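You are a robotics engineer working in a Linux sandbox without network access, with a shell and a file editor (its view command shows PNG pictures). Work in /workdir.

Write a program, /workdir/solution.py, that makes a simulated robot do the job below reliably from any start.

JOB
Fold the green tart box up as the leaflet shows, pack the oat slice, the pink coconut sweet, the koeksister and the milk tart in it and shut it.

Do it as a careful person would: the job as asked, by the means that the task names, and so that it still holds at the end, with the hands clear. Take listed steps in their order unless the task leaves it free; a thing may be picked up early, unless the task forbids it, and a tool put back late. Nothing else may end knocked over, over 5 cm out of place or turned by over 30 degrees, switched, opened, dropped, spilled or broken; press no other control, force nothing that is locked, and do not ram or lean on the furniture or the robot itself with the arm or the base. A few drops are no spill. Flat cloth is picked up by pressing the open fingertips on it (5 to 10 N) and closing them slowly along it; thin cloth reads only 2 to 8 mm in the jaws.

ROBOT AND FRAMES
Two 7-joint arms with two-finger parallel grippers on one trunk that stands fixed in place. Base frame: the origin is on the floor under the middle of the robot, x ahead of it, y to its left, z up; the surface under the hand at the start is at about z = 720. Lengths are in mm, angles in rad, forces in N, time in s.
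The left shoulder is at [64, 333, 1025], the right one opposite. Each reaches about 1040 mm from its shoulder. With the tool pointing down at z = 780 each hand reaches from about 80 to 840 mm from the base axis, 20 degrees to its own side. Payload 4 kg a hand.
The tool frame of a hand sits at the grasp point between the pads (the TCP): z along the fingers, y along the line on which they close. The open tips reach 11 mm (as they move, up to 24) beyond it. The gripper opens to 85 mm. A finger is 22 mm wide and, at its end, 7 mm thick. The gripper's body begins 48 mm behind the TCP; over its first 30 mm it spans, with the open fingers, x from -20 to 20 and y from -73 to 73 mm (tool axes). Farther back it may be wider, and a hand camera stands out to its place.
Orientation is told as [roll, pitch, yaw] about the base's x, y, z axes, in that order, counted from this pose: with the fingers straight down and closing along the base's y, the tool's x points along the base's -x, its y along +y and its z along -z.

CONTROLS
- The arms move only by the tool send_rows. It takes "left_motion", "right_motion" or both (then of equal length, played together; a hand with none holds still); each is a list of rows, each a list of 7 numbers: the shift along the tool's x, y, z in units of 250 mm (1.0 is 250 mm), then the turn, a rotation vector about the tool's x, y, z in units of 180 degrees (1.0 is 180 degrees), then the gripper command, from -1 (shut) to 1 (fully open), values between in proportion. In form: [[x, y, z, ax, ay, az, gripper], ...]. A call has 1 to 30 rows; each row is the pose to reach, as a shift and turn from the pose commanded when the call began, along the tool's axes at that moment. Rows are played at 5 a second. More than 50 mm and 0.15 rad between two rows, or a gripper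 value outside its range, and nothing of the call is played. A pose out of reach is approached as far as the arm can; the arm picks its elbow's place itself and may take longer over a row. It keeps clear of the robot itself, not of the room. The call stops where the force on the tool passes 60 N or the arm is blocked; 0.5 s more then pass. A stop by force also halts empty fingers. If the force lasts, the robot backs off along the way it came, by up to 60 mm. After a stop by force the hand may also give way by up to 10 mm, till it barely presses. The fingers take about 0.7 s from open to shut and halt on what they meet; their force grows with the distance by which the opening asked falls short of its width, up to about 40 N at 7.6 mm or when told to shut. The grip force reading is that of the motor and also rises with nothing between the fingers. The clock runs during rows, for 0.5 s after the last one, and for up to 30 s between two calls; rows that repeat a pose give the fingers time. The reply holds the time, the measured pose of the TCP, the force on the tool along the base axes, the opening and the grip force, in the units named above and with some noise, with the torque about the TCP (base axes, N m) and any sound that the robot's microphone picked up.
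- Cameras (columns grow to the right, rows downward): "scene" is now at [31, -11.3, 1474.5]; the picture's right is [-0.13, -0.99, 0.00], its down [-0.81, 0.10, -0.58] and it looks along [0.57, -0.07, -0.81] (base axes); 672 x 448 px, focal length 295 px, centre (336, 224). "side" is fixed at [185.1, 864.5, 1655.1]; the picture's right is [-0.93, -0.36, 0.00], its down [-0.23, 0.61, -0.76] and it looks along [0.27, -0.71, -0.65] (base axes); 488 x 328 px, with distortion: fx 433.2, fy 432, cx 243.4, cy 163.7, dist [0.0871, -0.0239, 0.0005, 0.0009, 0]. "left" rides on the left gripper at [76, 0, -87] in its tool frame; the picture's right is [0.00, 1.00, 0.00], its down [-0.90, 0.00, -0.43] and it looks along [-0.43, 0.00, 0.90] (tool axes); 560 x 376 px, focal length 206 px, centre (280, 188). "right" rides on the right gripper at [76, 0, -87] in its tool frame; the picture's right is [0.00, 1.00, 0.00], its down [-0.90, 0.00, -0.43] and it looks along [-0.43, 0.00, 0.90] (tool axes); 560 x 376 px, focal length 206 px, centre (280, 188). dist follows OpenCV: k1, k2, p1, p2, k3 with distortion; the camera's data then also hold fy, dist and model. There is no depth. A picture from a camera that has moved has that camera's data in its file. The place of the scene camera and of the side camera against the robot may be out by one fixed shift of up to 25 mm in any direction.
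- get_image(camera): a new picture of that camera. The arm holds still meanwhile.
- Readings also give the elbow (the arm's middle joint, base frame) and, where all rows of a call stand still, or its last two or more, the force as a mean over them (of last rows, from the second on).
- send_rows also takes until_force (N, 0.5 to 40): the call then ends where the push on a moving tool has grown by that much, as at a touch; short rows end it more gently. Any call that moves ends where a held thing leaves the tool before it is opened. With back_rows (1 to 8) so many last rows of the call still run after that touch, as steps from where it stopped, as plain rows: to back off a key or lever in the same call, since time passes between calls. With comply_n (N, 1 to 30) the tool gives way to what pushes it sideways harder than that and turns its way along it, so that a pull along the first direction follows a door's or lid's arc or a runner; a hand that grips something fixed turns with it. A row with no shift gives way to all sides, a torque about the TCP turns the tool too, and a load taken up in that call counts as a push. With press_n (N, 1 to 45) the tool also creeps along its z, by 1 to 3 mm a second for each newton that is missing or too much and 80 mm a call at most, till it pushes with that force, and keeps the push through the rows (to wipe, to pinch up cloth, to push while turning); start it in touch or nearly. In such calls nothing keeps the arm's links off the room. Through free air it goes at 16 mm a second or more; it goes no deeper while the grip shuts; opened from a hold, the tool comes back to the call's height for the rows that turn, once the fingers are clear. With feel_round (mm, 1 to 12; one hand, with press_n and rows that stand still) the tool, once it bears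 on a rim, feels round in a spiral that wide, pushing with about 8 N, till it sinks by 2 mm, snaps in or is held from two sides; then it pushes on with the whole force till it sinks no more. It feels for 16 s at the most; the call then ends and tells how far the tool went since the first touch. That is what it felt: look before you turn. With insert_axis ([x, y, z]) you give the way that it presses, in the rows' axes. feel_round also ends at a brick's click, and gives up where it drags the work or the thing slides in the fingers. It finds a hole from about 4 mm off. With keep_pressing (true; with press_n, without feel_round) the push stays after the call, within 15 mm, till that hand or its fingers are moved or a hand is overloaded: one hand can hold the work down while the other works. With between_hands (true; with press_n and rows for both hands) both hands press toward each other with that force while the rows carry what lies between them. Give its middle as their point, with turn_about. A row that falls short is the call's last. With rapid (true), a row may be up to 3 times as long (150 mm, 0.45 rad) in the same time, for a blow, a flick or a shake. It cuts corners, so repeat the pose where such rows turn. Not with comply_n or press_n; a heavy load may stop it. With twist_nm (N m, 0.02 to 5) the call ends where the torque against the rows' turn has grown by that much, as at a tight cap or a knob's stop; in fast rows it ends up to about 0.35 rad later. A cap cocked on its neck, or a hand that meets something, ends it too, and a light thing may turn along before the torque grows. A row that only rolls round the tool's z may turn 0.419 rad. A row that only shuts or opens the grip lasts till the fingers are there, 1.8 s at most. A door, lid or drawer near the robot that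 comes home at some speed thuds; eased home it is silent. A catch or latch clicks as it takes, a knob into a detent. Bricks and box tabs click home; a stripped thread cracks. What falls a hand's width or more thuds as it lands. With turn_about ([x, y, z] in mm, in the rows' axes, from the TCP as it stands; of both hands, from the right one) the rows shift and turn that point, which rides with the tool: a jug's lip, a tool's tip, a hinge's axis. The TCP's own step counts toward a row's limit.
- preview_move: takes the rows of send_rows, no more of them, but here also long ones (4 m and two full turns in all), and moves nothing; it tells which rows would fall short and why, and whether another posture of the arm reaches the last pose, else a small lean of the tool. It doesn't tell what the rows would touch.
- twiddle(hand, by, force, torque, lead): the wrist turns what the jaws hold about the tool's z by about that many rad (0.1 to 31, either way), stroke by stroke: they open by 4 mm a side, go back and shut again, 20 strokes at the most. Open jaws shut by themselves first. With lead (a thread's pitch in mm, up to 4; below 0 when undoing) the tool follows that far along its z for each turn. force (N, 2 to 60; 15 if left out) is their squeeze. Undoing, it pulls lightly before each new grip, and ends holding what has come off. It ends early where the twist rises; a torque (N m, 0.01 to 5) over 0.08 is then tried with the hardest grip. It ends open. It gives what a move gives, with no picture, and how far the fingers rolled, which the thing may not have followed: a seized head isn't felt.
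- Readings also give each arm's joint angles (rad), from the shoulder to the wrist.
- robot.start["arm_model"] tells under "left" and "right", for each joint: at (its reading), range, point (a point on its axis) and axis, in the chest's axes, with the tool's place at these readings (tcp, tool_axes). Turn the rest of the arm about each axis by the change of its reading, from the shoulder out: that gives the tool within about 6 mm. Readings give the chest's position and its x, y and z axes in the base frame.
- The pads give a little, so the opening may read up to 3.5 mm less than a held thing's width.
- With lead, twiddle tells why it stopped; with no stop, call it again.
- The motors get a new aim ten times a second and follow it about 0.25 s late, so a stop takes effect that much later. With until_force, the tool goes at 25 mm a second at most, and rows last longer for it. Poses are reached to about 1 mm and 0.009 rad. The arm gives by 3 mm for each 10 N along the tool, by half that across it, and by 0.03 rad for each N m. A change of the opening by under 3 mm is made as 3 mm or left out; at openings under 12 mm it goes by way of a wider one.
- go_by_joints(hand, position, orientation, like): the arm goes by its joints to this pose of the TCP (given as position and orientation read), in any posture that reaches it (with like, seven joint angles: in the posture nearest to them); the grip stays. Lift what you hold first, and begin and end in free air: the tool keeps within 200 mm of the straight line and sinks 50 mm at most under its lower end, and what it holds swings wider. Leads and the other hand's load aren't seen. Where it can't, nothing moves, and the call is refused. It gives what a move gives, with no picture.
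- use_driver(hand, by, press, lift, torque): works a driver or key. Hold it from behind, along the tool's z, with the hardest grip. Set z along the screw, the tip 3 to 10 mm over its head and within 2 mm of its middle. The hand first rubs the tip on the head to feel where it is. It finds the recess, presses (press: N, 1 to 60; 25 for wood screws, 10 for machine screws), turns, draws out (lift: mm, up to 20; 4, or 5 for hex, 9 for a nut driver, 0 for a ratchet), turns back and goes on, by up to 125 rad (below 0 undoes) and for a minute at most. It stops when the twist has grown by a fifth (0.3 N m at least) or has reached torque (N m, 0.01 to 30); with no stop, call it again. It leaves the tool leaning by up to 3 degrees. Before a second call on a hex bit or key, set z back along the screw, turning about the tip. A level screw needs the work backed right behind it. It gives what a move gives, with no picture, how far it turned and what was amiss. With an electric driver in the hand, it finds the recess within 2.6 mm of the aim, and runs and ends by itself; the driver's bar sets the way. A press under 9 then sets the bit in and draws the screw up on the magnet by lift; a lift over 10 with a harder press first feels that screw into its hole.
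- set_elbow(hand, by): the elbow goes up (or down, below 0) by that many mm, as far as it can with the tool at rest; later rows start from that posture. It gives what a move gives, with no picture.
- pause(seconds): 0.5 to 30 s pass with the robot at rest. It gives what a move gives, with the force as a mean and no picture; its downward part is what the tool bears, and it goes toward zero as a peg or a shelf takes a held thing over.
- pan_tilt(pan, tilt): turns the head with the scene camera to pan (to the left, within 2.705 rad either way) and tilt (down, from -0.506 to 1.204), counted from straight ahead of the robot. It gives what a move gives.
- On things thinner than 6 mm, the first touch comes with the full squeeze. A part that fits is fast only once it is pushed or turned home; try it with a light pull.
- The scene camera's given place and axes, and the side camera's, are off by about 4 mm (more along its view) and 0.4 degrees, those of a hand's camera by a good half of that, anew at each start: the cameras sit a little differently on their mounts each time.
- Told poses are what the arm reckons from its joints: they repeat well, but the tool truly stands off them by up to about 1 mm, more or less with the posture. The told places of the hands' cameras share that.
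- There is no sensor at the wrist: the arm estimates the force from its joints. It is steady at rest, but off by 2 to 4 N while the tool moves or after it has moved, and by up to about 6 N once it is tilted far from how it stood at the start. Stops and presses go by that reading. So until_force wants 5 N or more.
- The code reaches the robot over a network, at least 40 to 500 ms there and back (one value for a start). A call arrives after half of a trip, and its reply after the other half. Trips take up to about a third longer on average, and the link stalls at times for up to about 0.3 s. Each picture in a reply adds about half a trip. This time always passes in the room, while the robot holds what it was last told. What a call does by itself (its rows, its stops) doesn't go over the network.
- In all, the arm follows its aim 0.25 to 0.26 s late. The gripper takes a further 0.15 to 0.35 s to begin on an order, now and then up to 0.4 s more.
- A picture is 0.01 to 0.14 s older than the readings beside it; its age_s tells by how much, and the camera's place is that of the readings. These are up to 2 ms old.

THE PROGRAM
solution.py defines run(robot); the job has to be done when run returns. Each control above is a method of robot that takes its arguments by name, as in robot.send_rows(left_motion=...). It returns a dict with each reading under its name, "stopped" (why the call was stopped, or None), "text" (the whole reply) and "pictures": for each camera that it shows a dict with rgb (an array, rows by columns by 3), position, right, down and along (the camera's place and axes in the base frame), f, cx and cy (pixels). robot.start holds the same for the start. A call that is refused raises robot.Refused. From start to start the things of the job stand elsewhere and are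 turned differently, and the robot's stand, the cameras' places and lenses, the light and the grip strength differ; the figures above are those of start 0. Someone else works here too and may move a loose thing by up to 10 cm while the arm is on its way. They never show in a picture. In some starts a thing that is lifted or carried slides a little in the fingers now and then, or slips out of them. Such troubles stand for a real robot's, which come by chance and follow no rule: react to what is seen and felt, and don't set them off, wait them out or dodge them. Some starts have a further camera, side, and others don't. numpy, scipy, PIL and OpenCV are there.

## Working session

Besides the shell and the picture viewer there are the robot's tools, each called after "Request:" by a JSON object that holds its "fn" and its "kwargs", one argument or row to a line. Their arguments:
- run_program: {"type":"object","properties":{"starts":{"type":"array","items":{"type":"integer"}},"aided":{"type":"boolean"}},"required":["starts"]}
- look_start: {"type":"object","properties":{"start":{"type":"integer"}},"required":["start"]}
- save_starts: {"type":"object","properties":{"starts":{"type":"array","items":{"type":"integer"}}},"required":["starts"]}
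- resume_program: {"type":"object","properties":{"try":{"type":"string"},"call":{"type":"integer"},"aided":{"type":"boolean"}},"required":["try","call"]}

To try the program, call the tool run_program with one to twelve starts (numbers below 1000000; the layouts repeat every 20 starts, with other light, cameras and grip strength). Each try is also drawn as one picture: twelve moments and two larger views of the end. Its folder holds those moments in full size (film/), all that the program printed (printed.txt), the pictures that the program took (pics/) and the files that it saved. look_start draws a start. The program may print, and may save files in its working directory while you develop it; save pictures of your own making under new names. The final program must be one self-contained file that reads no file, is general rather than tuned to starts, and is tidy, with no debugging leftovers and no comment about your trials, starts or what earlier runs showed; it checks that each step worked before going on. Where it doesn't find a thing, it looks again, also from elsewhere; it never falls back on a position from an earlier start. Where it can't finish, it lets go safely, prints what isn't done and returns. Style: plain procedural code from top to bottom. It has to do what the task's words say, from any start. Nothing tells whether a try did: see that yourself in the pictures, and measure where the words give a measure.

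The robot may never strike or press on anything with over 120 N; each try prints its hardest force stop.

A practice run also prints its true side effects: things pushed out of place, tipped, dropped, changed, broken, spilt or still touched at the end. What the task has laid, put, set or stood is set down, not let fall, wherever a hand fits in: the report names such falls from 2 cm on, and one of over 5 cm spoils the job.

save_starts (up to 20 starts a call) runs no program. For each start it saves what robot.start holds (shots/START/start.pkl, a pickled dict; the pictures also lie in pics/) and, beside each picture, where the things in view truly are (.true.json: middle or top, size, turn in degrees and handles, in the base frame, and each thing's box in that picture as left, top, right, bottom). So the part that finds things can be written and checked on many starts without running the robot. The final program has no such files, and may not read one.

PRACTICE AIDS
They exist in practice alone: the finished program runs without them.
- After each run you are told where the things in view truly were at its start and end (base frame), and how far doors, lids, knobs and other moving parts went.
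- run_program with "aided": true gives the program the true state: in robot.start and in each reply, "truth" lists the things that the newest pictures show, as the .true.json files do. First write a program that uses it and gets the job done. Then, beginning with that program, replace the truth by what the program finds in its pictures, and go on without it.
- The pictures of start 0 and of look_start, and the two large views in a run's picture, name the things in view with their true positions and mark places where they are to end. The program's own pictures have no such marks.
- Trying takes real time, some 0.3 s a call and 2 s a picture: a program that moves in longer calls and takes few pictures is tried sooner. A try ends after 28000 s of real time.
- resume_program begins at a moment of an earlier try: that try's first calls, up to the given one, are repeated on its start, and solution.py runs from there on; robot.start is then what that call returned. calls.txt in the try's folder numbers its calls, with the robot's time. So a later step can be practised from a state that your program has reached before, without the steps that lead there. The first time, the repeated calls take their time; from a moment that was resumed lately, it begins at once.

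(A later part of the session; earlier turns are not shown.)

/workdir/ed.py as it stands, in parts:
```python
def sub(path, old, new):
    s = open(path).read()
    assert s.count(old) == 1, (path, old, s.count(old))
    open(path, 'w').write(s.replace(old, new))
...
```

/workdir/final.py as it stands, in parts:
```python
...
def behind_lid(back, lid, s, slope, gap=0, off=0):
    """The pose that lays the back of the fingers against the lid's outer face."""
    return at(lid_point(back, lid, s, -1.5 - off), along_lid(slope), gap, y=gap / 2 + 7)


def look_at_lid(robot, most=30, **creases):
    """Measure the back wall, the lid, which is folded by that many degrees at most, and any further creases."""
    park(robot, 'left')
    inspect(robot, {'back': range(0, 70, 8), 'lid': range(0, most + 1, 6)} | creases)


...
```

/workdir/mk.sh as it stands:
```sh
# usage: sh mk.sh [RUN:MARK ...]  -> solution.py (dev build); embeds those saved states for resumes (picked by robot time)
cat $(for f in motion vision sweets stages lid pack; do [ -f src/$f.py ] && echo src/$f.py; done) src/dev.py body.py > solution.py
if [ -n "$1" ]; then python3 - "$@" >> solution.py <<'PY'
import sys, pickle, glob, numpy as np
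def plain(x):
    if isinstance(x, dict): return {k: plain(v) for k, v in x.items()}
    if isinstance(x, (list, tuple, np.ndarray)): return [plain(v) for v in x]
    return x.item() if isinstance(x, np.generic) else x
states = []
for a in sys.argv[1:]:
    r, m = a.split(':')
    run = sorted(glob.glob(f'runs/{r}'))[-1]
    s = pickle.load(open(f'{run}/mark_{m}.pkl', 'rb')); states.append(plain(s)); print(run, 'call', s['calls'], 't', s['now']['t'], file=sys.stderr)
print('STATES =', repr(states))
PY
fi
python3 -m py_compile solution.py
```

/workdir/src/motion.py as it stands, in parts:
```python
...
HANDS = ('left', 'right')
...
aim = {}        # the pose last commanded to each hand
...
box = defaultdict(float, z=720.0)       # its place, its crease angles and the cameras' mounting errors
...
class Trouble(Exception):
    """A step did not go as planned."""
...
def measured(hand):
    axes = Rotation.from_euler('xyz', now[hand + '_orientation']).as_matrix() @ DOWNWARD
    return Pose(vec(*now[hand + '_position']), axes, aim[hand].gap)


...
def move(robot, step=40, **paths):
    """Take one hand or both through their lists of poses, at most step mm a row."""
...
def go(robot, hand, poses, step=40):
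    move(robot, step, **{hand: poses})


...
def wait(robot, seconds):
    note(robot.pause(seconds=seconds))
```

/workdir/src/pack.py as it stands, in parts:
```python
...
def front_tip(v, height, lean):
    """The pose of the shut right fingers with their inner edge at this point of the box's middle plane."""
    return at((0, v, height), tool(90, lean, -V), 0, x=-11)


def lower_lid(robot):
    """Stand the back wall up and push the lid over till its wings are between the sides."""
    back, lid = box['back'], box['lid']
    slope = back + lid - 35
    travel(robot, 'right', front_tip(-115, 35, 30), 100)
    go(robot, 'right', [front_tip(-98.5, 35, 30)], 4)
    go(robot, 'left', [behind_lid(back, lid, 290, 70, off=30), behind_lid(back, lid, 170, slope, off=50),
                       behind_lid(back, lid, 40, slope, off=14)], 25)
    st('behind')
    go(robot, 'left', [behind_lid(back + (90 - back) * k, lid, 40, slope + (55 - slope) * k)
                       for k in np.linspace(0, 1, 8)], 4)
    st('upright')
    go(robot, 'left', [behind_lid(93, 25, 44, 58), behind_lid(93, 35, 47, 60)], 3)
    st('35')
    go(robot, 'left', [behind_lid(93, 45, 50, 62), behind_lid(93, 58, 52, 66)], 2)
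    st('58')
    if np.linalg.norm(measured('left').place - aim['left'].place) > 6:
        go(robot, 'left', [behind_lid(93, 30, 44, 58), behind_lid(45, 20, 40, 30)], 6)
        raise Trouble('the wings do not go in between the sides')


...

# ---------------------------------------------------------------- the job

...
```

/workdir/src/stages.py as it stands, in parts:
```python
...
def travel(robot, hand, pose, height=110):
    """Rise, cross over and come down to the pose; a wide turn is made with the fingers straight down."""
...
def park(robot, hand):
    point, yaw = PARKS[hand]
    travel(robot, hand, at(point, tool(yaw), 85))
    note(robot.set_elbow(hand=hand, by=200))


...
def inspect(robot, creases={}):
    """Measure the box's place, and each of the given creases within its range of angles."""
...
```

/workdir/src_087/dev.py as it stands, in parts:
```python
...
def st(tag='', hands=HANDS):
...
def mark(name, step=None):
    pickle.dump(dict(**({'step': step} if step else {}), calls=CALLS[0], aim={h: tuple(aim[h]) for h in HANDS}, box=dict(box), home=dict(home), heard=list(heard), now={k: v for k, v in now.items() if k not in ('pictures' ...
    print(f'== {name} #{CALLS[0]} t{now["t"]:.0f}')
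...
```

```bash
cd /workdir; cat src/stages.py src/sweets.py
```

```text
# ---------------------------------------------------------------- getting about, holding and looking

PARKS = {'left': ((0, 270, 300), 270), 'right': ((0, -200, 180), 90)}       # out of the way, facing the box


def above(pose, height):
    """The pose, raised if need be till the finger ends are that high over the table."""
    return shifted(pose, UP * max(0, box['z'] + height - (pose.place + 24 * pose.axes[:, 2])[2]))


def travel(robot, hand, pose, height=110):
    """Rise, cross over and come down to the pose; a wide turn is made with the fingers straight down."""
    start, end = above(aim[hand], height), above(pose, height)
    yaws = yaw_of(start.axes), yaw_of(end.axes)
    turns = [between(start, end, share)._replace(axes=tool(np.interp(share, (0, 1), yaws)))
             for share in (1 / 3, 2 / 3) if abs(yaws[1] - yaws[0]) > 80]
    go(robot, hand, [start, *turns, end])
    if end.place[2] > pose.place[2]:
        go(robot, hand, [pose], 20)


def park(robot, hand):
    point, yaw = PARKS[hand]
    travel(robot, hand, at(point, tool(yaw), 85))
    note(robot.set_elbow(hand=hand, by=200))


def pad_at(point, axes, gap, side):
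    """The pose that puts the end of one pad on the point: the pad that stands toward the given side."""
    return at(point, axes, gap, y=gap / 2 * np.sign(axes[:, 1] @ side))


def sunk(hand, touch, depth):
    """The aim that far below a touching pose at which the arm's own give pushes straight down."""
    inward = SHOULDER[hand] - touch.place[:2]
    return shifted(touch, depth * vec(*0.38 * inward / np.linalg.norm(inward), -1))


def bear_down(robot, hand, touch, depth):
    """Push down from a touching pose, by about 1 N for each mm. Gives the push."""
    go(robot, hand, [touch, sunk(hand, touch, depth)], 4)
    return now[hand + '_contact_force'][2]


def ease_off(robot, hand):
    pose = measured(hand)
    go(robot, hand, [pose, shifted(pose, 12 * UP)], 5)


def inspect(robot, creases={}):
    """Measure the box's place, and each of the given creases within its range of angles."""
    def cover(change):
        return sum(overlap(picture, box | change) for picture in pictures)

    pictures = [look(robot, camera) for camera in ('scene', *HANDS)]
    for _ in range(12):
        for name, angles in creases.items():
            box.update(max(({name: angle} for angle in angles), key=cover))
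        shift = max(({name: box[name] + size * unit} for name, unit in (('x', 4), ('y', 4), ('yaw', 1))
                     for size in (-8, -4, -2, 2, 4, 8)), key=cover)
        if cover(shift) < 1.03 * cover({}):
            break
        box.update(shift)
        st(f'SUM shifted {shift}')
    if fit(pictures, dict(x=4, y=4, yaw=1.5) | dict.fromkeys(creases, 10)) < 40:
        raise Trouble('the outline of the box is unclear')


def hold_floor(robot, hand, u, v, axes, depth):
    """Press the box's floor down at this point; start anew if the box turns out to have moved."""
    for _ in range(3):
        touch = at((u, v, 4), axes, 0)
        travel(robot, hand, shifted(touch, 11 * UP))
        push = bear_down(robot, hand, touch, depth)
        inspect(robot)
        if push > 12 and np.linalg.norm(at((u, v, 4), axes, 0).place - touch.place) < 10:
            return
        ease_off(robot, hand)
    raise Trouble('the floor of the box is not under the fingers')


def survey(robot):
    """Find the flat blank, and set the cameras right on it."""
    move(robot, left=[at((500, 330, 220), tool(30), 85)], right=[at((560, -330, 220), tool(30), 85)])
    for hand in HANDS:
        note(robot.set_elbow(hand=hand, by=200))
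    for pan, tilt in ((0, 0.95), (0.5, 0.95), (-0.5, 0.95), (0, 0.7)):
        note(robot.pan_tilt(pan=pan, tilt=tilt))
        scene = look(robot, 'scene')
        share, x, y, yaw = match_blank(scene)
        if share > 0.7:
            break
    else:
        raise Trouble('the flat box is not to be seen')
    box.update(x=x, y=y, yaw=yaw)
    pictures = []
    for hand, views in (('left', ((0, 200, 30), (100, 120, 120), (220, 200, 210))),
                        ('right', ((-100, 200, 30), (60, 120, 120), (-20, 200, 210)))):
        for v, height, yaw in views:
            travel(robot, hand, at((0, v, height), tool(yaw), 85))
            pictures.append(look(robot, hand))
        park(robot, hand)
    place = dict(x=30, y=30, yaw=5)
    fit(pictures, place, (30, 16, 8))
    mounts = {name: spread for hand in HANDS for name, spread in zip(mount_names(hand), [0.6] * 3 + [0.05] * 3)}
    if fit(pictures, place | mounts, (8, 4, 2.5)) < 400:
        raise Trouble('the outline of the flat box is unclear')
    fit([scene], dict(zip(mount_names('scene'), [12] * 3 + [0.15] * 3)), (14, 6, 2.5))
    home.update({name: box[name] for name in place})


# ---------------------------------------------------------------- leaflet steps 2 and 3: sides and ears

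def bend_side(robot, hand, holder, su, v):
    """Lift a flat side by its edge, get the pad behind it and press it well over, against its spring."""
    out = su * U

    def pad(r, height, gap=85, lean=3.5):
        return pad_at(vec(0, v, height) + (92 + r) * out, tool(90, lean, out), gap, out)

    def arc(angles):
        return [pad(40 * cos(a) + 1.5 * sin(a), 1.5 + 40 * sin(a) - 1.5 * cos(a), 30, 3.5 if su > 0 else 15)
                for a in angles]

    rest = aim[holder]
    braced = shifted(rest, turn(UP, box['yaw']) @ out * 5)
    travel(robot, hand, pad(58, 10))
    move(robot, 2.5, **{hand: [pad(58, -3.5), pad(51, -3.5), pad(38, -3)], holder: [rest, rest, braced]})
    go(robot, hand, [pad(51 * cos(a) - 13, 51 * sin(a) - a / 10) for a in (5, 15, 25, 35, 42)], 2)
    move(robot, 6, **{hand: [pad(38, 32), pad(56, 23), pad(56, 5)], holder: [rest]})
    go(robot, hand, [pad(47, 5), pad(42, 13), pad(31.6, 24.5), pad(21.4, 32.6)], 3)
    go(robot, hand, arc(np.linspace(85, 149, 12)), 5)
    wait(robot, 12)
    go(robot, hand, arc(np.linspace(149, 90, 5)) + [pad(30, 44, 30), pad(30, 76, 30)], 10)


def fold_side(robot, su):
    name = SIDES[su] + ' side'
    if su > 0:
        hand, holder, v = 'right', 'left', -50
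        hold_floor(robot, holder, -40, -35, tool(0, 15, vec(-0.5, 1, 0)), 20)
    else:
        hand, holder, v = 'left', 'right', 0
        hold_floor(robot, holder, 45, -10, tool(180, 15, vec(0.5, -1, 0)), 23)
    for _ in range(3):
        bend_side(robot, hand, holder, su, v)
        park(robot, hand)
        inspect(robot, {name: range(0, 100, 7)})
        if box[name] > 74:
            break
    else:
        raise Trouble(f'the {name} does not stand up')
    ease_off(robot, holder)
    park(robot, holder)


def bend_ear(robot, hand, su, sv):
    """Pinch a straight ear and swing it well in."""
    def pinch(angle, gap=0, out=0, height=24):
        point = vec(su * (92 + out - 42 * sin(angle)), sv * (93 + 42 * cos(angle)), height)
        return at(point, tool(180 + su * sv * (angle - 90)), gap)

    travel(robot, hand, pinch(0, 50, 6))
    go(robot, hand, [pinch(0, 30, 3), pinch(0, 10), pinch(0), pinch(0)], 2)
    if now[hand + '_gripper_width'] < 1.5:
        set_gap(robot, hand, 50)
        return
    go(robot, hand, [pinch(angle) for angle in np.linspace(0, 150, 21)[1:]], 10)
    wait(robot, 4)
    go(robot, hand, [pinch(angle) for angle in np.linspace(150, 85, 10)] + [pinch(85, 10)] + [pinch(85, 20)] * 3
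       + [pinch(85, 20, height=45), pinch(85, 20, height=85)], 15)


def fold_ears(robot, sv):
    hand, holder = HANDS[::sv]
    if sv > 0:
        hold_floor(robot, holder, 0, -55, tool(90, 20, -V), 18)
    else:
        hold_floor(robot, holder, 0, 35, tool(270, 25, V), 20)
    ears = {su: f'{side} {ENDS[sv]} ear' for su, side in SIDES.items()}
    for _ in range(3):
        for su, name in ears.items():
            if box[name] < 68:
                bend_ear(robot, hand, su, sv)
        park(robot, hand)
        inspect(robot, dict.fromkeys(ears.values(), (0, 85)))
        if min(box[name] for name in ears.values()) >= 68:
            break
    else:
        raise Trouble(f'the {ENDS[sv]} ears are not folded in')
    ease_off(robot, holder)
    park(robot, holder)


# ---------------------------------------------------------------- leaflet steps 4 and 5: the front wall

def front_pad(v, height, lean=3.5, gap=85):
    return pad_at((0, v, height), tool(0, lean, -V), gap, -V)


def lift_inner_wall(robot):
    """Lift the inner wall by its edge, so that it stays clear of the table."""
    def edge(angle, push, lean=3.5, up=0):
        return front_pad(-150.5 - 52.5 * cos(angle) + push, 52.5 * sin(angle) + up, lean)

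    travel(robot, 'right', edge(0, -6, up=10))
    go(robot, 'right', [edge(0, -6, up=-3.5), edge(0, 0, up=-3.5), edge(0, 11, up=-3)], 2.5)
    go(robot, 'right', [edge(angle, push, lean, -angle / 10) for angle, push, lean in
                        ((5, 11, 3.5), (15, 14, 5), (25, 19, 10), (35, 19, 15), (45, 15, 20), (58, 11, 20))], 2)
    go(robot, 'right', [edge(58, 0, 20, -6), front_pad(-207, 30, 25)], 6)


def hold_back_ears(robot):
    """Press both back ears onto the floor: that holds the box down and pulls its sides upright."""
    def fingers(v, height):
        return at((0, v, height), tool(270, 8, V), 85)

    box.update({'near side': 91, 'far side': 91})
    travel(robot, 'left', fingers(97, 66))
    go(robot, 'left', [fingers(97, 47), fingers(76, 43)], 3)
    if bear_down(robot, 'left', fingers(76, 43), 19) < 10:
        raise Trouble('the back ears are not under the fingers')


def raise_front(robot):
    """Get the pad under the inner wall, stand the front wall up and tip the inner wall over."""
    def behind(front, inner, lean, gap=85, s=28):
        return front_pad(-96.5 - 54 * cos(front) - s * cos(front + inner) - 1.5 * sin(front + inner),
                         1.5 + 54 * sin(front) + s * sin(front + inner) - 1.5 * cos(front + inner), lean, gap)

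    go(robot, 'right', [front_pad(-205, 14, 30), front_pad(-190, 4.5, 33)], 6)
    go(robot, 'right', [front_pad(-178, 12, 35), behind(0, 50, 35), behind(15, 50, 35), behind(30, 50, 35)], 3)
    go(robot, 'right', [behind(45, 50, 35, 60), behind(60, 50, 30, 40), behind(75, 50, 25, 40),
                        behind(92, 50, 20, 40)], 4)
    wait(robot, 6)
    go(robot, 'right', [behind(70, 35, 25, 40), front_pad(-150, 70, 25, 40), front_pad(-175, 115, 25, 40)], 12)


def tip_inner_wall(robot):
    """Press on the inner wall's free edge, so that it buckles inward at its own crease."""
    def fingers(distance, bearing, lean):
        return at((0, -96.5 - distance * cos(bearing), 1.5 + distance * sin(bearing)), tool(90, lean, -V), 0)

    chain = np.cumsum([box[name] for name in ('front', 'ridge', 'inner')])
    out, up = vec(51, 7, 48.5) @ cos(chain), vec(51, 7, 48.5) @ sin(chain)
    distance, bearing = np.hypot(out, up), np.degrees(np.arctan2(up, out))
    travel(robot, 'right', fingers(distance + 14, bearing, 20))
    go(robot, 'right', [fingers(distance, bearing, 20), fingers(distance - 20, bearing - 8, 20)], 2.5)
    st('buckled')
    go(robot, 'right', [fingers(72, 80, 10), fingers(58, 99, 0)], 2.5)
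    wait(robot, 6)
    st('tipped')
    go(robot, 'right', [fingers(90, 84, 8), fingers(120, 80, 8)], 8)


def roll_front(robot):
    """Back the front wall with one finger and roll the inner wall down against it with the other."""
    def jaws(outer, inner, aside=0):
        span, middle = vec(*inner) - outer, (vec(*inner) + outer) / 2
        axes = turn(V, -aside) @ tool(0, np.degrees(np.arctan2(span[1], span[0])), -V)
        return at((-35, *middle), axes, np.linalg.norm(span))

    travel(robot, 'right', jaws((-185, 85), (-144, 119)))
    go(robot, 'right', [jaws((-170, 44), (-129, 78))], 15)
    go(robot, 'right', [jaws((-145, 38), (-104, 72)), jaws((-120, 38), (-80, 69))], 6)
    go(robot, 'right', [jaws((-98.5, 38), (-68, 61))], 2.5)
    arc = [jaws((-98.5, 32), (-64, 46), 6), jaws((-98.5, 23), (-66, 30), 12), jaws((-98.5, 18), (-75, 20), 12)]
    for _ in range(6):
        go(robot, 'right', arc + [jaws((-98.5, 16), (-84, 16), 12)] * 5 + [jaws((-98.5, 16), (-90, 16), 12)] * 5, 1.5)
        wait(robot, 4)
        st('rolled')
        if now['right_gripper_width'] < 14:
            return
        go(robot, 'right', arc[::-1], 4)        # the tabs have jammed on the floor
    raise Trouble('the inner wall does not roll down')


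def release_front(robot):
    set_gap(robot, 'right', 50)
    go(robot, 'right', [shifted(aim['right'], -70 * aim['right'].axes[:, 2])], 15)


def press_hard(robot, hand, touch, force):
    """Push straight down from a touching pose, harder than a sunk aim can."""
    go(robot, hand, [touch], 4)
    way = touch.axes.T @ (sunk(hand, touch, 1).place - touch.place)
    rows = {hand + '_motion': [row_for(touch, touch)] * 30}
    reply = note(robot.send_rows(**rows, press_n=force, insert_axis=(way / np.linalg.norm(way)).tolist()))
    aim.update({moved: measured(moved) for moved in (HANDS if reply['stopped'] else [hand])})


def lock_front(robot):
    """Press the ridge of the squeezed wall till its tabs click into the floor, then seat it with the jaws open."""
    grip, touch = aim['right'], at((45, -91, 57), tool(270, 15, V), 0)
    ease_off(robot, 'left')
    travel(robot, 'left', shifted(touch, 10 * UP), 90)
    st('over')
    mark('over')
    for squeeze, force in ((8.5, 36), (5.4, 44), (2.3, 44)):
        set_gap(robot, 'right', squeeze)
        move(robot, 3, left=[touch, sunk('left', touch, 32)],
             right=[pose._replace(gap=squeeze) for pose in (grip, sunk('right', grip, 9))])
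        st('pressed')
        wait(robot, 6)
        st('waited')
        if 'click' not in heard:
            press_hard(robot, 'left', touch, force)
            st(f'SUM hard {force}')
        go(robot, 'right', [measured('right')])
        set_gap(robot, 'right', 24)
        if 'click' in heard:
            go(robot, 'left', [sunk('left', touch, 32)], 4)
            wait(robot, 6)
            st('seated')
            ease_off(robot, 'left')
            return
        move(robot, 3, left=[shifted(touch, 4 * UP)], right=[grip._replace(gap=24)])
        st('again')
    set_gap(robot, 'right', 50)
    raise Trouble('the tabs of the front wall do not click home')


def look_at_front(robot):
    park(robot, 'right')
    inspect(robot, {'front': range(0, 91, 9), 'inner': range(0, 101, 10)})


def fold_front(robot):
    look_at_front(robot)
    if box['front'] < 35:
        hold_floor(robot, 'left', 0, 35, tool(270, 25, V), 20)
        lift_inner_wall(robot)
        ease_off(robot, 'left')
    hold_back_ears(robot)
    if box['front'] < 35:
        raise_front(robot)
        box.update(ridge=2, inner=16)
        look_at_front(robot)
        if box['front'] < 35:
            raise Trouble('the front wall does not stand up')
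    if box['ridge'] < 30:
        tip_inner_wall(robot)
    box.update(ridge=45, inner=65)
    roll_front(robot)
    lock_front(robot)
    park(robot, 'left')
    release_front(robot)
    park(robot, 'right')
    box.update(front=90, ridge=90, inner=90)
    inspect(robot, {'front': (50, 70, 90)})
    if box['front'] < 80:
        box.update(ridge=45, inner=65)
        raise Trouble('the front wall does not stay locked')


# ---------------------------------------------------------------- the sweets and how they are seen

# size; squareness of the outline; heights at which the outline shows, toward the eye and away from it;
# jaw opening that just holds it; its place in the box, where the back row is filled first
Sweet = namedtuple('Sweet', 'name length width squareness heights grip spot')
SWEETS = (Sweet('oat slice', 60.5, 42, 12, (3, 17), 40.5, (28, 50)),
          Sweet('pink coconut sweet', 51, 35, 12, (1, 19), 32.5, (-33, 55)),
          Sweet('koeksister', 92, 27, 3, (13, 13), 28.1, (-36, -29)),
          Sweet('milk tart', 58, 58, 2, (20, 20), 51.6, (22, -38)))
BOARD, FLOOR, TALL = 10, 3, 20      # thickness of the cake board, of the card and of the sweets

Sighting = namedtuple('Sighting', 'score place yaw pitch')      # the place is the underside's middle, in the box frame


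def lie(yaw, pitch):
    """A sweet's axes: along it, across it and up from its underside."""
    return turn(UP, yaw) @ turn(V, pitch)


def sweet_scores(picture, sweet, places, axes, margin):
    """For each place: the share of the sweet's outline that shows as an edge with the right colour inside."""
    def tones(points):
        return sample(picture['tone'], project(picture, in_room(points)))

    angles = np.radians(np.arange(5, 360, 10))
    unit = np.c_[np.cos(angles), np.sin(angles), 0 * angles]
    unit /= np.linalg.norm(unit, sweet.squareness, 1, True)
    half = vec(sweet.length, sweet.width, 1) / 2
    normals = np.sign(unit) * np.abs(unit) ** (sweet.squareness - 1) / half @ axes.T
    normals /= np.linalg.norm(normals, 2, 1, True)
    rim = places[:, None] + unit * half @ axes.T
    facing = np.sum((in_box(picture['position']) - rim) * normals, 2, keepdims=True) > 0
    rim += np.where(facing, *sweet.heights) * axes[:, 2]
    inner, outer = tones(rim - margin * normals), tones(rim + margin * normals)
    yellower = (inner - outer) @ vec(0, 1, -1)      # pastry differs from the light table in little else
    contrast = np.tanh(np.maximum(np.linalg.norm(inner - outer, 2, 2) / 0.6, 14 * yellower - 0.4))
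    contrast *= (inner[..., 0] > 0) & (outer[..., 0] > 0)
    red, green, blue = cv2.split(tones(places[:, None] + (0.6 * unit[::3] * half + sweet.heights[1] * UP) @ axes.T))
    tinted = blue > green - 0.02 if 'pink' in sweet.name else (blue < green - 0.05) | (green > np.log(255))
    return np.mean(contrast, 1) * np.mean(tinted & (red > green - 0.03), 1)


def match_sweet(pictures, sweet, centre, radius, pitch=0):
    """The best fit of the sweet within the radius of a point and at its height, found from coarse to fine."""
    best, yaws = Sighting(0.0, centre, 90.0, pitch), range(0, 180, 12)
    for spacing, margin, spin in ((4, 4, 6), (1.5, 2.5, 2), (0.5, 1.5, 0)):
        steps = np.arange(-radius, radius + 0.1, spacing)
        places = best.place + vec(*((u, v, 0) for u in steps for v in steps))
        best = best._replace(score=0.0)
        for yaw in yaws if sweet.length > sweet.width or pitch else [90]:
            scores = np.mean([sweet_scores(picture, sweet, places, lie(yaw, pitch), margin) for picture in pictures], 0)
            if scores.max() > best.score:
                best = Sighting(scores.max(), places[scores.argmax()], yaw, pitch)
        radius, yaws = 1.5 * spacing, best.yaw + spin * np.linspace(-1.5, 1.5, 7)
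    return best


def sight(pictures, sweet, centre, radius, stances, least=0.7):
    """The sweet near a point, in one of these stances (height, pitch); None if it fits badly or another fits better."""
    best = max((match_sweet(pictures, sweet, vec(*centre[:2], height), radius, pitch) for height, pitch in stances),
               key=lambda sighting: sighting.score - 0.03 * bool(sighting.pitch))
    if best.pitch:
        best = max((match_sweet(pictures, sweet, best.place + rise * UP, 12, best.pitch + more)
                    for rise in range(-9, 7, 3) for more in (-6, 0, 6)), key=lambda sighting: sighting.score)
    levels = (0, FLOOR, BOARD) if best.pitch else best.place[2:]
    rivals = [match_sweet(pictures, other, vec(*best.place[:2], level), 20 if best.pitch else 12).score
              for other in SWEETS if other != sweet for level in levels]
    seen('  fit', sweet, best, max(rivals))
    return best if best.score > max(least, *rivals) else None
```

```bash
cd /workdir; cat body.py; sh mk.sh 087_start106:s11 087_start109:s11; sed -n '383,420p' runs/087_start106/calls.txt | cut -c1-200
```

```text
383 975.4 s send_rows
384 977.8 s send_rows
385 979.6 s send_rows
386 986.3 s send_rows
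387 992.9 s send_rows
388 995.8 s send_rows
389 999.0 s send_rows
390 1005.8 s send_rows
391 1007.1 s send_rows
392 1011.0 s send_rows
393 1015.3 s send_rows
394 1019.2 s send_rows
395 1021.7 s send_rows
396 1025.8 s send_rows
397 1030.0 s send_rows
398 1040.8 s pause
399 1045.0 s send_rows
400 1048.7 s send_rows
401 1049.9 s set_elbow
402 1051.5 s send_rows
403 1052.7 s set_elbow
404 1058.5 s pause
405 1058.9 s get_image
406 1059.4 s get_image
407 1059.9 s get_image
408 1061.5 s send_rows
409 1063.4 s send_rows
410 1066.0 s send_rows
411 1067.1 s set_elbow
412 1068.6 s send_rows
413 1069.8 s set_elbow
414 1070.8 s send_rows
415 1072.7 s send_rows
416 1075.3 s send_rows
417 1076.5 s set_elbow
418 1077.9 s send_rows
419 1079.1 s set_elbow
420 1080.3 s send_rowsruns/087_start106 call 382 t 972.2
runs/087_start109 call 391 t 1022.6
```

Request:
{"fn": "resume_program", "kwargs": {
  "try": "087_start106",
  "call": 382,
  "aided": true
}}

```text
start 106: the program ran to its end; ended at 1230 s after 110 calls; force stops 1, the hardest at 70 N; side effects: none; picture: runs/089_start106/film.png
truly, at the start (base frame, mm): green tart box middle [600.0, -29.0, 721.0], turned 0.0 degrees; oat slice middle [556.0, -327.0, 739.0], turned -96.0 degrees; green tart box inside top [600.0, -27.0, 723.0], turned 0.0 degrees; pink coconut sweet middle [490.0, -326.0, 740.0], turned -84.0 degrees; koeksister middle [620.0, -328.0, 740.0], turned -87.0 degrees; milk tart middle [690.0, -330.0, 740.0], turned -91.0 degrees; cake board middle [592.0, -328.0, 725.0], turned -91.0 degrees; green tart box inner wall middle [600.0, -208.0, 721.0], turned to 0.0 degrees (shut 90.0, open 0.0); green tart box wall top middle [600.0, -180.0, 721.0], turned to -0.0 degrees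 (shut 90.0, open 0.0); green tart box left side middle [483.0, -29.0, 721.0], turned to 0.0 degrees (shut 90.0, open 0.0); green tart box left front ear middle [483.0, -151.0, 721.0], turned to -0.0 degrees (shut 90.0, open 0.0); green tart box left back ear middle [483.0, 93.0, 721.0], turned to 0.0 degrees (shut 90.0, open 0.0); green tart box front wall middle [600.0, -151.0, 721.0], turned to -0.0 degrees (shut 90.0, open 0.0); green tart box left lid wing middle [493.0, 214.0, 721.0], turned to 0.0 degrees (shut 90.0, open 0.0); green tart box back wall middle [600.0, 93.0, 721.0], turned to -0.0 degrees (shut 90.0, open 0.0); green tart box right front ear middle [717.0, -151.0, 721.0], turned to -0.0 degrees (shut 90.0, open 0.0)
truly, at the end (base frame, mm): green tart box middle [605.0, -56.0, 721.0], turned -2.0 degrees; oat slice middle [635.0, -9.0, 732.0], turned -92.0 degrees; green tart box inside top [605.0, -54.0, 723.0], turned -2.0 degrees; pink coconut sweet middle [573.0, -2.0, 733.0], turned -92.0 degrees; koeksister middle [567.0, -83.0, 733.0], turned -92.0 degrees; milk tart middle [626.0, -95.0, 733.0], turned -93.0 degrees; green tart box wall top middle [602.0, -150.0, 773.0], turned to 88.9 degrees (shut 90.0, open 0.0); green tart box front wall middle [602.0, -153.0, 747.0], turned to 89.4 degrees (shut 90.0, open 0.0); green tart box inner wall middle [602.0, -146.0, 748.0], turned to 90.3 degrees (shut 90.0, open 0.0); green tart box right front ear middle [664.0, -152.0, 747.0], turned to 89.6 degrees (shut 90.0, open 0.0); green tart box left front ear middle [539.0, -147.0, 747.0], turned to 89.6 degrees (shut 90.0, open 0.0); cake board middle [592.0, -328.0, 725.0], turned -91.0 degrees; green tart box lid flap middle [607.0,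 -11.0, 944.0], turned to 41.7 degrees (shut 90.0, open 0.0); green tart box lid middle [608.0, 39.0, 849.0], turned to 56.7 degrees (shut 90.0, open 0.0); green tart box right side middle [697.0, -59.0, 747.0], turned to 89.1 degrees (shut 90.0, open 0.0); green tart box left side middle [513.0, -53.0, 747.0], turned to 89.4 degrees (shut 90.0, open 0.0)
truly, parts that move: green tart box inner wall turns from 90 (shut) to 0 (open) degrees: 0 at the start, 0 to 139.6 on the way, 90.3 at the end; green tart box wall top turns from 90 (shut) to 0 (open) degrees: -0 at the start, -0.4 to 94.6 on the way, 88.9 at the end; green tart box left side turns from 90 (shut) to 0 (open) degrees: 0 at the start, 0 to 138.7 on the way, 89.4 at the end; green tart box left front ear turns from 90 (shut) to 0 (open) degrees: -0 at the start, -8.5 to 149.2 on the way, 89.6 at the end; green tart box left back ear turns from 90 (shut) to 0 (open) degrees: 0 at the start, -8.5 to 150.7 on the way, 87.7 at the end; green tart box front wall turns from 90 (shut) to 0 (open) degrees: -0 at the start, -0 to 90.7 on the way, 89.4 at the end; green tart box left lid wing turns from 90 (shut) to 0 (open) degrees: 0 at the start, 0 to 150.8 on the way, 85.2 at the end; green tart box back wall turns from 90 (shut) to 0 (open) degrees: -0 at the start, -0 to 90.5 on the way, 86.5 at the end
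Setback: the lid does not stay shut.
Setback: the lid does not stay shut.
Setback: stopped in row 15 (left hand): the force on the tool passed its limit at 70 N (the readings are from after the stop); the commanded pose is n
Not done: shut the lid.
```

```bash
cd /workdir; cut -c1-220 runs/089_start106/log.txt | head -60; ls runs/089_start106 runs/089_start106/film
```

```text
#389 seen n285 599.1,-31.0,-0.3 (598,-30,0) bw 45(nan) l 11(16)
#393 behind | l -0,172,54 F2,2,-1 | r 0,-105,30 F-2,-2,-0 bw=41 l=16 llw=90 rlw=90 B598,-28,0
#394 upright | l -1,98,87 F1,5,-1 | r 0,-105,30 F-2,-2,0 bw=85 l=21 llw=90 B598,-28,0
#395 35 | l -0,76,86 F3,6,0 | r 0,-106,30 F-2,-4,0 bw=90 l=38 llw=90 B598,-29,0
#396 58 | l -0,58,76 F2,4,2 | r 0,-106,30 F-1,-4,0 bw=90 l=62 lf=66 B598,-29,0
== lowered #396 t1003
#398 backed | l -0,77,52 F2,4,0 w52.9 | r -0,-105,30 F-1,-2,0 bw=90 l=76 lf=66 B598,-28,0
#400 tucked | l 0,80,53 F4,7,1 w56.2 | r 1,-89,84 F-0,-8,4 bw=86 l=81 lf=75 B599,-26,0
#401 entered | l 0,81,51 F-1,13,11 w53.3 | r 5,-96,69 F-1,-12,18 bw=86 l=81 lf=76 B599,-26,0
  ! #402 stopped in row 11 (left hand): the held thing left the tool
#403 caught | l -0,72,47 F2,3,-1 w50.7 | r 0,-66,105 F1,0,2 bw=90 l=82 lf=53 B598,-38,0
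#405 down | l -0,72,46 F2,2,-2 w50.7 | r 0,-67,58 F-1,2,9 bw=90 l=88 lf=13 B599,-38,0
#414 seen n262 599.4,-39.5,-0.3 (599,-38,0) bw 48(nan) l 57(53) lf 28(36)
Setback: the lid does not stay shut.
#414 at trouble l=53 lf=36 ls=91 rs=90 B599,-38,0
#433 seen n246 599.4,-39.1,-0.2 (599,-38,0) bw 51(nan) l 53(53)
#437 behind | l 1,140,82 F2,2,-2 | r 0,-108,29 F-2,-1,1 bw=50 l=53 llw=89 rlw=90 B599,-38,0
#438 upright | l 0,70,75 F2,4,1 | r 0,-108,30 F-1,-2,2 bw=83 l=65 lf=36 B599,-39,0
#439 35 | l 1,72,89 F2,4,-1 | r 0,-108,29 F-1,-1,1 bw=78 l=58 llw=89 B599,-39,0
#440 58 | l 0,55,77 F2,2,0 | r 0,-108,29 F-1,-1,1 bw=85 l=70 lf=36 B599,-39,0
== lowered #440 t1111
#442 backed | l 1,75,54 F2,3,-2 w52.2 | r 0,-108,29 F-1,-2,1 bw=89 l=76 lf=36 B599,-40,0
#444 tucked | l 1,77,53 F2,5,-2 w52.9 | r 1,-90,82 F-0,-6,2 bw=87 l=84 lf=38 B600,-38,0
#445 entered | l 2,77,48 F2,9,2 w51.4 | r 1,-93,60 F-1,-5,7 bw=87 l=90 lf=23 B600,-38,0
#446 caught | l 0,71,47 F2,3,1 w50.3 | r -0,-66,105 F1,-0,0 bw=89 l=84 lf=33 rlw=89 B598,-44,0
#448 down | l 0,71,47 F3,3,0 w50.0 | r 0,-69,58 F-1,-0,8 bw=90 l=89 lf=11 B598,-44,0
#457 seen n284 598.6,-43.8,-0.1 (598,-44,0) bw 87(nan) l 82(82) lf 27(29)
Setback: the lid does not stay shut.
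#457 at trouble l=82 lf=29 llw=89 rlw=89 B598,-44,0
#476 seen n227 598.8,-44.8,0.1 (598,-44,0) bw 54(nan) l 113(82)
  ! #480 stopped in row 15 (left hand): the force on the tool passed its limit at 70 N (the readings are from after the stop)
Setback: stopped in row 15 (left hand): the force on the tool passed its limit at 70 N (the readings are from after the stop); the commanded pose is now the measured one.
#480 at trouble | l 9,-33,220 F1,6,3 w14.4 | r 3,-125,28 F-2,-4,1 l=63 lf=42 llw=86 rlw=87 rs=89 B608,-57,-4
== s12 #492 t1229
Not done: shut the lid.
runs/089_start106:
calls.txt
film
film.png
log.txt
mark_lowered.pkl
mark_s12.pkl
p387_scene.pkl
p388_left.pkl
p389_right.pkl
p412_scene.pkl
p413_left.pkl
p414_right.pkl
p431_scene.pkl
p432_left.pkl
p433_right.pkl
p455_scene.pkl
p456_left.pkl
p457_right.pkl
p474_scene.pkl
p475_left.pkl
p476_right.pkl
pics
printed.txt
solution.py

runs/089_start106/film:
00_0s.png
01_35s.png
02_101s.png
03_145s.png
04_210s.png
05_338s.png
06_476s.png
07_736s.png
08_866s.png
09_978s.png
10_1151s.png
11_1230s.png
```

```bash
cd /workdir; for r in runs/068_* runs/085_* runs/088_* runs/089_*; do [ -f $r/log.txt ] && python3 - $r <<'PY'
import sys,re
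L=open(sys.argv[1]+'/log.txt').read().split('\n')
idx=[i for i,l in enumerate(L) if ' behind ' in l]
if idx:
    i=idx[0]; s=L[i-1]; out=[sys.argv[1][5:], re.search(r'[\d.]+,(-[\d.]+),',s)[1]]
    for l in L[i:i+14]:
        m=re.match(r'#\d+ (58|backed|tucked|entered|caught|down) ',l)
        if m:
            g=lambda k:(re.search(' '+k+r'=(-?\d+)',l) or [0,'?'])[1]
            rf=re.search(r'\| r \S+ F(\S+)',l)[1]
            out.append(f"{m[1][:3]} {g('bw')}/{g('l')}/{g('lf')}"+(f" F{rf}" if m[1] in('tucked','entered') else '')+(' '+re.search(r'B\d+,(-\d+)',l)[1] if m[1] in ('backed','down') else ''))
    print(' '.join(out))
PY
done
```

```text
068_start11 -27.1 58 90/59/66 bac 90/72/66 -28 tuc 87/76/105 F-2,-3,1 ent 87/84/107 F-1,-4,1 cau 88/83/93 dow 88/92/88 -32
068_start12 -28.5 58 90/59/66 bac 90/73/65 -29 tuc 86/78/103 F-0,-4,3 ent 87/85/105 F-0,-3,5 cau 87/87/91 dow 88/92/88 -35
068_start13 -29.5 58 90/60/66 bac 90/73/66 -29 tuc 86/78/104 F-0,-3,3 ent 87/86/107 F1,-4,1 cau 87/85/91 dow 88/92/88 -35
068_start14 -29.1 58 90/60/67 bac 90/74/67 -30 tuc 86/78/105 F2,-5,-0 ent 88/84/108 F3,-4,2 cau 90/82/95 dow 89/90/90 -33
068_start16 -30.0 58 90/62/66 bac 90/74/65 -30 tuc 86/79/107 F2,-6,2 ent 87/86/107 F2,-4,2 cau 87/86/91 dow 88/92/88 -37
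068_start18 -28.0 58 90/59/66 bac 90/72/66 -28 tuc 86/78/102 F-0,-6,1 ent 87/85/106 F-1,-4,2 cau 87/85/91 dow 88/92/87 -33
068_start19 -27.5 58 90/60/66 bac 90/73/66 -27 tuc 86/78/104 F-2,-3,-1 ent 87/85/107 F-2,-5,-0 cau 87/85/91 dow 88/92/88 -33
068_start20 -28.6 58 90/60/66 bac 90/74/66 -29 tuc 86/79/101 F1,-5,2 ent 87/86/102 F1,-5,2 cau 87/86/91 dow 88/92/87 -34
068_start3 -30.1 58 90/60/66 bac 90/73/66 -30 tuc 87/77/104 F-1,-3,1 ent 88/84/107 F-1,-3,2 cau 88/83/93 dow 88/92/88 -35
085_start42 -29.5 58 90/59/66 bac 90/73/66 -30 tuc 86/78/104 F-1,-3,-0 ent 87/85/107 F-2,-4,1 cau 88/84/93 dow 88/92/88 -34
085_start43 -28.1 58 90/61/66 bac 90/74/66 -27 tuc 86/79/100 F-1,-4,3 ent 87/86/102 F0,-4,2 cau 87/86/91 dow 88/92/87 -34
085_start44 -27.3 58 90/59/66 bac 90/73/66 -28 tuc 86/78/103 F-4,-7,1 ent 87/85/106 F-2,-5,2 cau 87/86/91 dow 88/92/88 -33
085_start45 -30.0 58 90/61/65 bac 90/74/65 -30 tuc 86/79/103 F-0,-7,2 ent 87/86/104 F-2,-6,2 cau 88/85/92 dow 88/92/87 -35
085_start46 -27.5 58 90/60/66 bac 90/72/66 -28 tuc 86/78/103 F0,-5,3 ent 87/85/108 F1,-5,3 cau 87/84/92 dow 88/92/88 -34
085_start47 -28.2 58 90/59/66 bac 90/73/66 -28 tuc 86/78/103 F0,-4,1 ent 87/85/105 F1,-3,-0 cau 87/85/91 dow 88/92/87 -34
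085_start55 -32.1 58 90/59/65 bac 90/72/65 -33 tuc 86/78/104 F-0,-5,1 ent 87/85/108 F0,-3,0 cau 88/84/92 dow 88/92/88 -38
088_start103 -30.3 58 90/59/65 bac 90/74/65 -31 tuc 86/79/103 F1,-5,0 ent 87/86/105 F-1,-4,0 cau 87/86/91 dow 88/92/88 -35
088_start106 -30.4 58 90/60/66 bac 90/73/66 -31 tuc 86/78/103 F-0,-5,2 ent 87/86/107 F0,-8,1 cau 87/85/91 dow 88/92/87 -37
088_start109 -27.1 58 90/60/67 bac 90/73/67 -27 tuc 86/78/102 F-0,-6,1 ent 87/86/106 F-1,-5,0 cau 88/85/92 dow 88/92/88 -32
089_start106 -31.0 58 90/62/66 bac 90/76/66 -28 tuc 86/81/75 F-0,-8,4 ent 86/81/76 F-1,-12,18 cau 90/82/53 dow 90/88/13 -38Traceback (most recent call last):
  File "<stdin>", line 5, in <module>
TypeError: 'NoneType' object is not subscriptable
```

```bash
cd /workdir; cat ed.py; python3 - <<'PY'
from ed import *
s=open(P).read()
a=s.index('def lower_lid'); b=s.index('# ---------------------------------------------------------------- the job')
new='''def held_back(hand):
    return np.linalg.norm(measured(hand).place - aim[hand].place) > 6


def lower_lid(robot):
    """Stand the back wall up and push the lid over till its wings are between the sides."""
    back, lid = box['back'], box['lid']
    slope = back + lid - 35
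    travel(robot, 'right', front_tip(-115, 35, 30), 100)
    go(robot, 'right', [front_tip(-98.5, 35, 30)], 4)
    go(robot, 'left', [behind_lid(back, lid, 290, 70, off=30), behind_lid(back, lid, 170, slope, off=50),
                       behind_lid(back, lid, 40, slope, off=14)], 25)
    st('behind')
    go(robot, 'left', [behind_lid(back + (90 - back) * k, lid, 40, slope + (55 - slope) * k)
                       for k in np.linspace(0, 1, 8)], 4)
    st('upright')
    go(robot, 'left', [behind_lid(93, 25, 44, 58), behind_lid(93, 35, 47, 60)], 3)
    st('35')
    go(robot, 'left', [behind_lid(93, 45, 50, 62), behind_lid(93, 58, 52, 66)], 2)
    st('58')
    if held_back('left'):
        go(robot, 'left', [behind_lid(93, 30, 44, 58), behind_lid(45, 20, 40, 30)], 6)
        raise Trouble('the wings do not go in between the sides')


def tuck_flap(robot):
    """Hold the lid ajar, with one finger on it and one behind the back wall, and steer the flap in."""
    go(robot, 'left', [behind_lid(93, 58, 52, 66, gap) for gap in range(10, 70, 10)]
       + [behind_lid(92, 64, 52, 62, 60)] + [behind_lid(91, 68, 52, 60, gap) for gap in (60, 55, 51, 51, 51)], 2)
    st('backed')
    go(robot, 'right', [front_tip(-125, 45, 30), front_tip(-135, 97, 20), front_tip(-108, 96, 15)], 8)
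    go(robot, 'right', [front_tip(-90, 93, 12), front_tip(-75, 90, 10)], 2)
    st('tucked')
    move(robot, 2, right=[front_tip(-79, 59, 10)], left=[behind_lid(91, 81, 52, 60, 50)])
    st('entered')
    if held_back('right'):
        raise Trouble('the flap catches on the front wall')
    go(robot, 'right', [front_tip(-100, 62, 10), front_tip(-105, 105, 10), front_tip(-55, 105, 0)], 6)
    st('caught')
    go(robot, 'right', [front_tip(-55, 75, 0), front_tip(-58, 55, 0)], 3)
    wait(robot, 10)
    st('down')
    move(robot, 10, right=[front_tip(-58, 62, 0), front_tip(-90, 130, 10)],
         left=[behind_lid(91, 81, 52, 60, 65), behind_lid(91, 30, 90, 70, 65, 50)])


def shut_lid(robot):
    park(robot, 'right')
    look_at_lid(robot, 60)
    box['y'] += globals().get('DY', 0)
    lower_lid(robot)
    mark('lowered')
    tuck_flap(robot)
    for hand in HANDS:
        park(robot, hand)
    wait(robot, 5)
    box.update(back=88, lid=92)
    inspect(robot, {'back': range(46, 95, 7), 'lid': range(50, 98, 7), 'flap': (20, 88)})
    if box['back'] < 78 or box['back'] + box['lid'] < 175:
        box['flap'] = 65
        raise Trouble('the lid does not stay shut')


'''
open(P,'w').write(s[:a]+new+s[b:])
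PY
echo "DY = 0" > body.py; sh mk.sh 087_start106:s11 087_start109:s11; grep -h "seen.* lf" runs/085*/log.txt runs/088*/log.txt | cut -c1-120
```

```text
def sub(path, old, new):
    s = open(path).read()
    assert s.count(old) == 1, (path, old, s.count(old))
    open(path, 'w').write(s.replace(old, new))
def swap(path, first, following, new):
    s = open(path).read()
    a = s.index(first); b = s.index(following, a) if following else len(s)
    open(path, 'w').write(s[:a] + new + s[b:])
M, Vi, W, S, L, P, D = (f'src/{n}.py' for n in 'motion vision sweets stages lid pack dev'.split())
#134 seen n300 603.9,-29.2,-0.6 (604,-30,-1) lfe 85(86) rfe 87(86)
#440 seen n442 599.4,-34.5,0.3 (598,-35,0) bw 86(nan) l 92(92) lf 88(87)
#120 seen n296 602.4,-31.6,-0.7 (602,-31,-1) lfe 87(85) rfe 91(86)
#405 seen n371 599.3,-34.5,-0.2 (600,-34,0) bw 86(nan) l 93(92) lf 88(88)
#120 seen n322 601.2,-28.9,-0.4 (601,-30,-1) lfe 83(86) rfe 84(85)
#406 seen n426 598.8,-33.0,0.7 (599,-34,0) bw 87(nan) l 90(92) lf 94(87)
#120 seen n311 600.0,-29.8,-1.1 (600,-30,-1) lfe 87(85) rfe 86(85)
#406 seen n389 598.2,-33.1,0.3 (597,-33,0) bw 86(nan) l 92(92) lf 88(88)
#120 seen n235 602.6,-29.3,-1.2 (601,-30,-1) lfe 83(85) rfe 86(85)
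#407 seen n376 600.7,-35.6,-0.8 (599,-35,0) bw 86(nan) l 92(92) lf 31(87)
#120 seen n259 597.7,-29.2,-1.3 (599,-30,-1) lfe 87(86) rfe 83(86)
#408 seen n421 598.5,-32.4,0.0 (599,-34,0) bw 89(nan) l 88(92) lf 40(88)
#120 seen n313 601.6,-30.6,-0.7 (601,-30,-1) lfe 84(85) rfe 90(85)
#408 seen n481 598.2,-32.6,0.2 (598,-34,0) bw 87(nan) l 90(92) lf 94(87)
#120 seen n288 601.4,-32.1,-0.2 (601,-31,0) lfe 86(85) rfe 89(85)
#408 seen n376 598.2,-38.8,-0.5 (599,-38,0) bw 86(nan) l 91(92) lf 27(87)
#120 seen n194 602.0,-30.3,-0.4 (601,-30,-1) lfe 83(85) rfe 86(85)
#406 seen n407 599.3,-34.5,-0.9 (599,-34,-1) bw 87(nan) l 92(92) lf 88(88)
#120 seen n249 605.2,-30.1,-0.2 (602,-30,0) lfe 83(85) rfe 89(86)
#408 seen n439 599.0,-36.2,-0.7 (598,-37,0) bw 88(nan) l 89(92) lf 36(87)
#120 seen n244 603.1,-31.7,-0.3 (604,-30,-1) lfe 86(85) rfe 88(84)
#407 seen n416 598.2,-30.7,1.0 (599,-32,1) bw 87(nan) l 89(92) lf 94(88)runs/087_start106 call 382 t 972.2
runs/087_start109 call 391 t 1022.6
```

Request:
{"fn": "resume_program", "kwargs": {
  "try": "087_start106",
  "call": 382,
  "aided": true
}}

```text
start 106: the program ran to its end; ended at 1064 s after 31 calls; force stops 0; side effects: none; picture: runs/090_start106/film.png
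truly, at the start (base frame, mm): green tart box middle [600.0, -29.0, 721.0], turned 0.0 degrees; oat slice middle [556.0, -327.0, 739.0], turned -96.0 degrees; green tart box inside top [600.0, -27.0, 723.0], turned 0.0 degrees; pink coconut sweet middle [490.0, -326.0, 740.0], turned -84.0 degrees; koeksister middle [620.0, -328.0, 740.0], turned -87.0 degrees; milk tart middle [690.0, -330.0, 740.0], turned -91.0 degrees; cake board middle [592.0, -328.0, 725.0], turned -91.0 degrees; green tart box inner wall middle [600.0, -208.0, 721.0], turned to 0.0 degrees (shut 90.0, open 0.0); green tart box wall top middle [600.0, -180.0, 721.0], turned to -0.0 degrees (shut 90.0, open 0.0); green tart box left side middle [483.0, -29.0, 721.0], turned to 0.0 degrees (shut 90.0, open 0.0); green tart box left front ear middle [483.0, -151.0, 721.0], turned to -0.0 degrees (shut 90.0, open 0.0); green tart box left back ear middle [483.0, 93.0, 721.0], turned to 0.0 degrees (shut 90.0, open 0.0); green tart box front wall middle [600.0, -151.0, 721.0], turned to -0.0 degrees (shut 90.0, open 0.0); green tart box left lid wing middle [493.0, 214.0, 721.0], turned to 0.0 degrees (shut 90.0, open 0.0); green tart box back wall middle [600.0, 93.0, 721.0], turned to -0.0 degrees (shut 90.0, open 0.0); green tart box right front ear middle [717.0, -151.0, 721.0], turned to -0.0 degrees (shut 90.0, open 0.0)
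truly, at the end (base frame, mm): green tart box middle [598.0, -35.0, 721.0], turned 0.0 degrees; koeksister middle [562.0, -63.0, 733.0], turned -91.0 degrees; milk tart middle [621.0, -73.0, 733.0], turned -92.0 degrees; green tart box wall top middle [598.0, -129.0, 773.0], turned to 90.0 degrees (shut 90.0, open 0.0); green tart box front wall middle [598.0, -132.0, 747.0], turned to 89.4 degrees (shut 90.0, open 0.0); green tart box inner wall middle [598.0, -125.0, 747.0], turned to 89.2 degrees (shut 90.0, open 0.0); green tart box lid flap middle [598.0, -121.0, 750.0], turned to 86.9 degrees (shut 90.0, open 0.0); cake board middle [592.0, -328.0, 725.0], turned -91.0 degrees; green tart box lid middle [598.0, -28.0, 772.0], turned to 92.8 degrees (shut 90.0, open 0.0); green tart box left lid wing middle [511.0, -31.0, 752.0], turned to 89.5 degrees (shut 90.0, open 0.0); green tart box right side middle [690.0, -36.0, 747.0], turned to 89.6 degrees (shut 90.0, open 0.0); green tart box left side middle [507.0, -35.0, 747.0], turned to 91.1 degrees (shut 90.0, open 0.0); green tart box back wall middle [599.0, 62.0, 747.0], turned to 87.5 degrees (shut 90.0, open 0.0); green tart box left back ear middle [537.0, 59.0, 746.0], turned to 89.5 degrees (shut 90.0, open 0.0); tart box leaflet middle [901.0, 4.0, 853.0], turned -94.0 degrees
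truly, parts that move: green tart box inner wall turns from 90 (shut) to 0 (open) degrees: 0 at the start, 0 to 89.2 on the way, 89.2 at the end; green tart box wall top turns from 90 (shut) to 0 (open) degrees: -0 at the start, -0 to 90 on the way, 90 at the end; green tart box left side turns from 90 (shut) to 0 (open) degrees: 0 at the start, 0 to 91.1 on the way, 91.1 at the end; green tart box left front ear turns from 90 (shut) to 0 (open) degrees: -0 at the start, -0 to -0 on the way, -0 at the end; green tart box left back ear turns from 90 (shut) to 0 (open) degrees: 0 at the start, 0 to 90.1 on the way, 89.5 at the end; green tart box front wall turns from 90 (shut) to 0 (open) degrees: -0 at the start, -0 to 89.5 on the way, 89.4 at the end; green tart box left lid wing turns from 90 (shut) to 0 (open) degrees: 0 at the start, 0 to 89.6 on the way, 89.5 at the end; green tart box back wall turns from 90 (shut) to 0 (open) degrees: -0 at the start, -0 to 90.5 on the way, 87.5 at the end
The box is folded, packed and shut.
```

```bash
cd /workdir; cut -c1-160 $(ls -d runs/09* | tail -1)/log.txt | head -40
```

```text
#389 seen n285 599.1,-30.8,-0.4 (598,-30,0) bw 43(nan) l 13(16)
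#393 behind | l -1,174,53 F2,2,-0 | r -0,-105,30 F-2,-2,0 bw=41 l=16 lf=66 llw=90 rlw=90 B598,-28,0
#394 upright | l -0,97,87 F2,5,-2 | r -0,-105,30 F-2,-2,1 bw=86 l=22 lf=66 llw=90 rlw=90 B598,-28,0
#395 35 | l 0,76,86 F2,6,0 | r -0,-106,30 F-2,-4,1 bw=90 l=38 llw=90 ls=91 rlw=90 B598,-29,0
#396 58 | l -0,58,75 F3,6,2 | r -0,-106,30 F-2,-4,2 bw=90 l=63 lf=66 llw=90 rlw=90 B599,-29,0
== lowered #396 t1004
#397 backed | l -0,78,56 F3,3,-1 w50.7 | r -0,-105,30 F-2,-2,1 bw=90 l=72 lf=66 llw=90 rlw=90 B598,-28,0
#399 tucked | l -0,80,56 F2,5,1 w51.4 | r 0,-85,89 F-1,-6,2 bw=87 l=74 lf=106 llw=90 rlw=90 B598,-28,0
#400 entered | l 1,78,48 F0,9,8 w51.4 | r 0,-89,57 F-1,-4,2 bw=88 l=83 lf=108 llw=90 rlw=90 B599,-28,0
  ! #401 stopped in row 5 (left hand): the held thing left the tool
#402 caught | l 1,72,46 F2,3,2 w50.0 | r -0,-66,106 F0,0,1 bw=89 l=84 lf=94 llw=90 rlw=90 B598,-35,0
#404 down | l 0,72,45 F2,3,0 w49.6 | r 0,-69,55 F1,1,3 bw=89 l=91 lf=89 llw=90 rlw=90 B598,-35,0
#413 seen n442 599.0,-35.5,-0.6 (598,-35,0) bw 88(88) l 89(93) lf 40(87)
== s12 #413 t1062
The box is folded, packed and shut.
```

```bash
cd /workdir; python3 - <<'PY'
from ed import *
sub(P,"    box['y'] += globals().get('DY', 0)\n","    st(hook())\n")
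sub(P,"< 175:","< 174:")
PY
cat >> src/dev.py <<'PY'
HOOKS = []
def hook():
    if HOOKS:
        for k, v in HOOKS.pop(0).items(): box[k] += v
    return 'hook'
PY
echo "HOOKS = [dict(y=-5)]" > body.py; sh mk.sh 087_start106:s11 087_start109:s11
```

```text
runs/087_start106 call 382 t 972.2
runs/087_start109 call 391 t 1022.6
```

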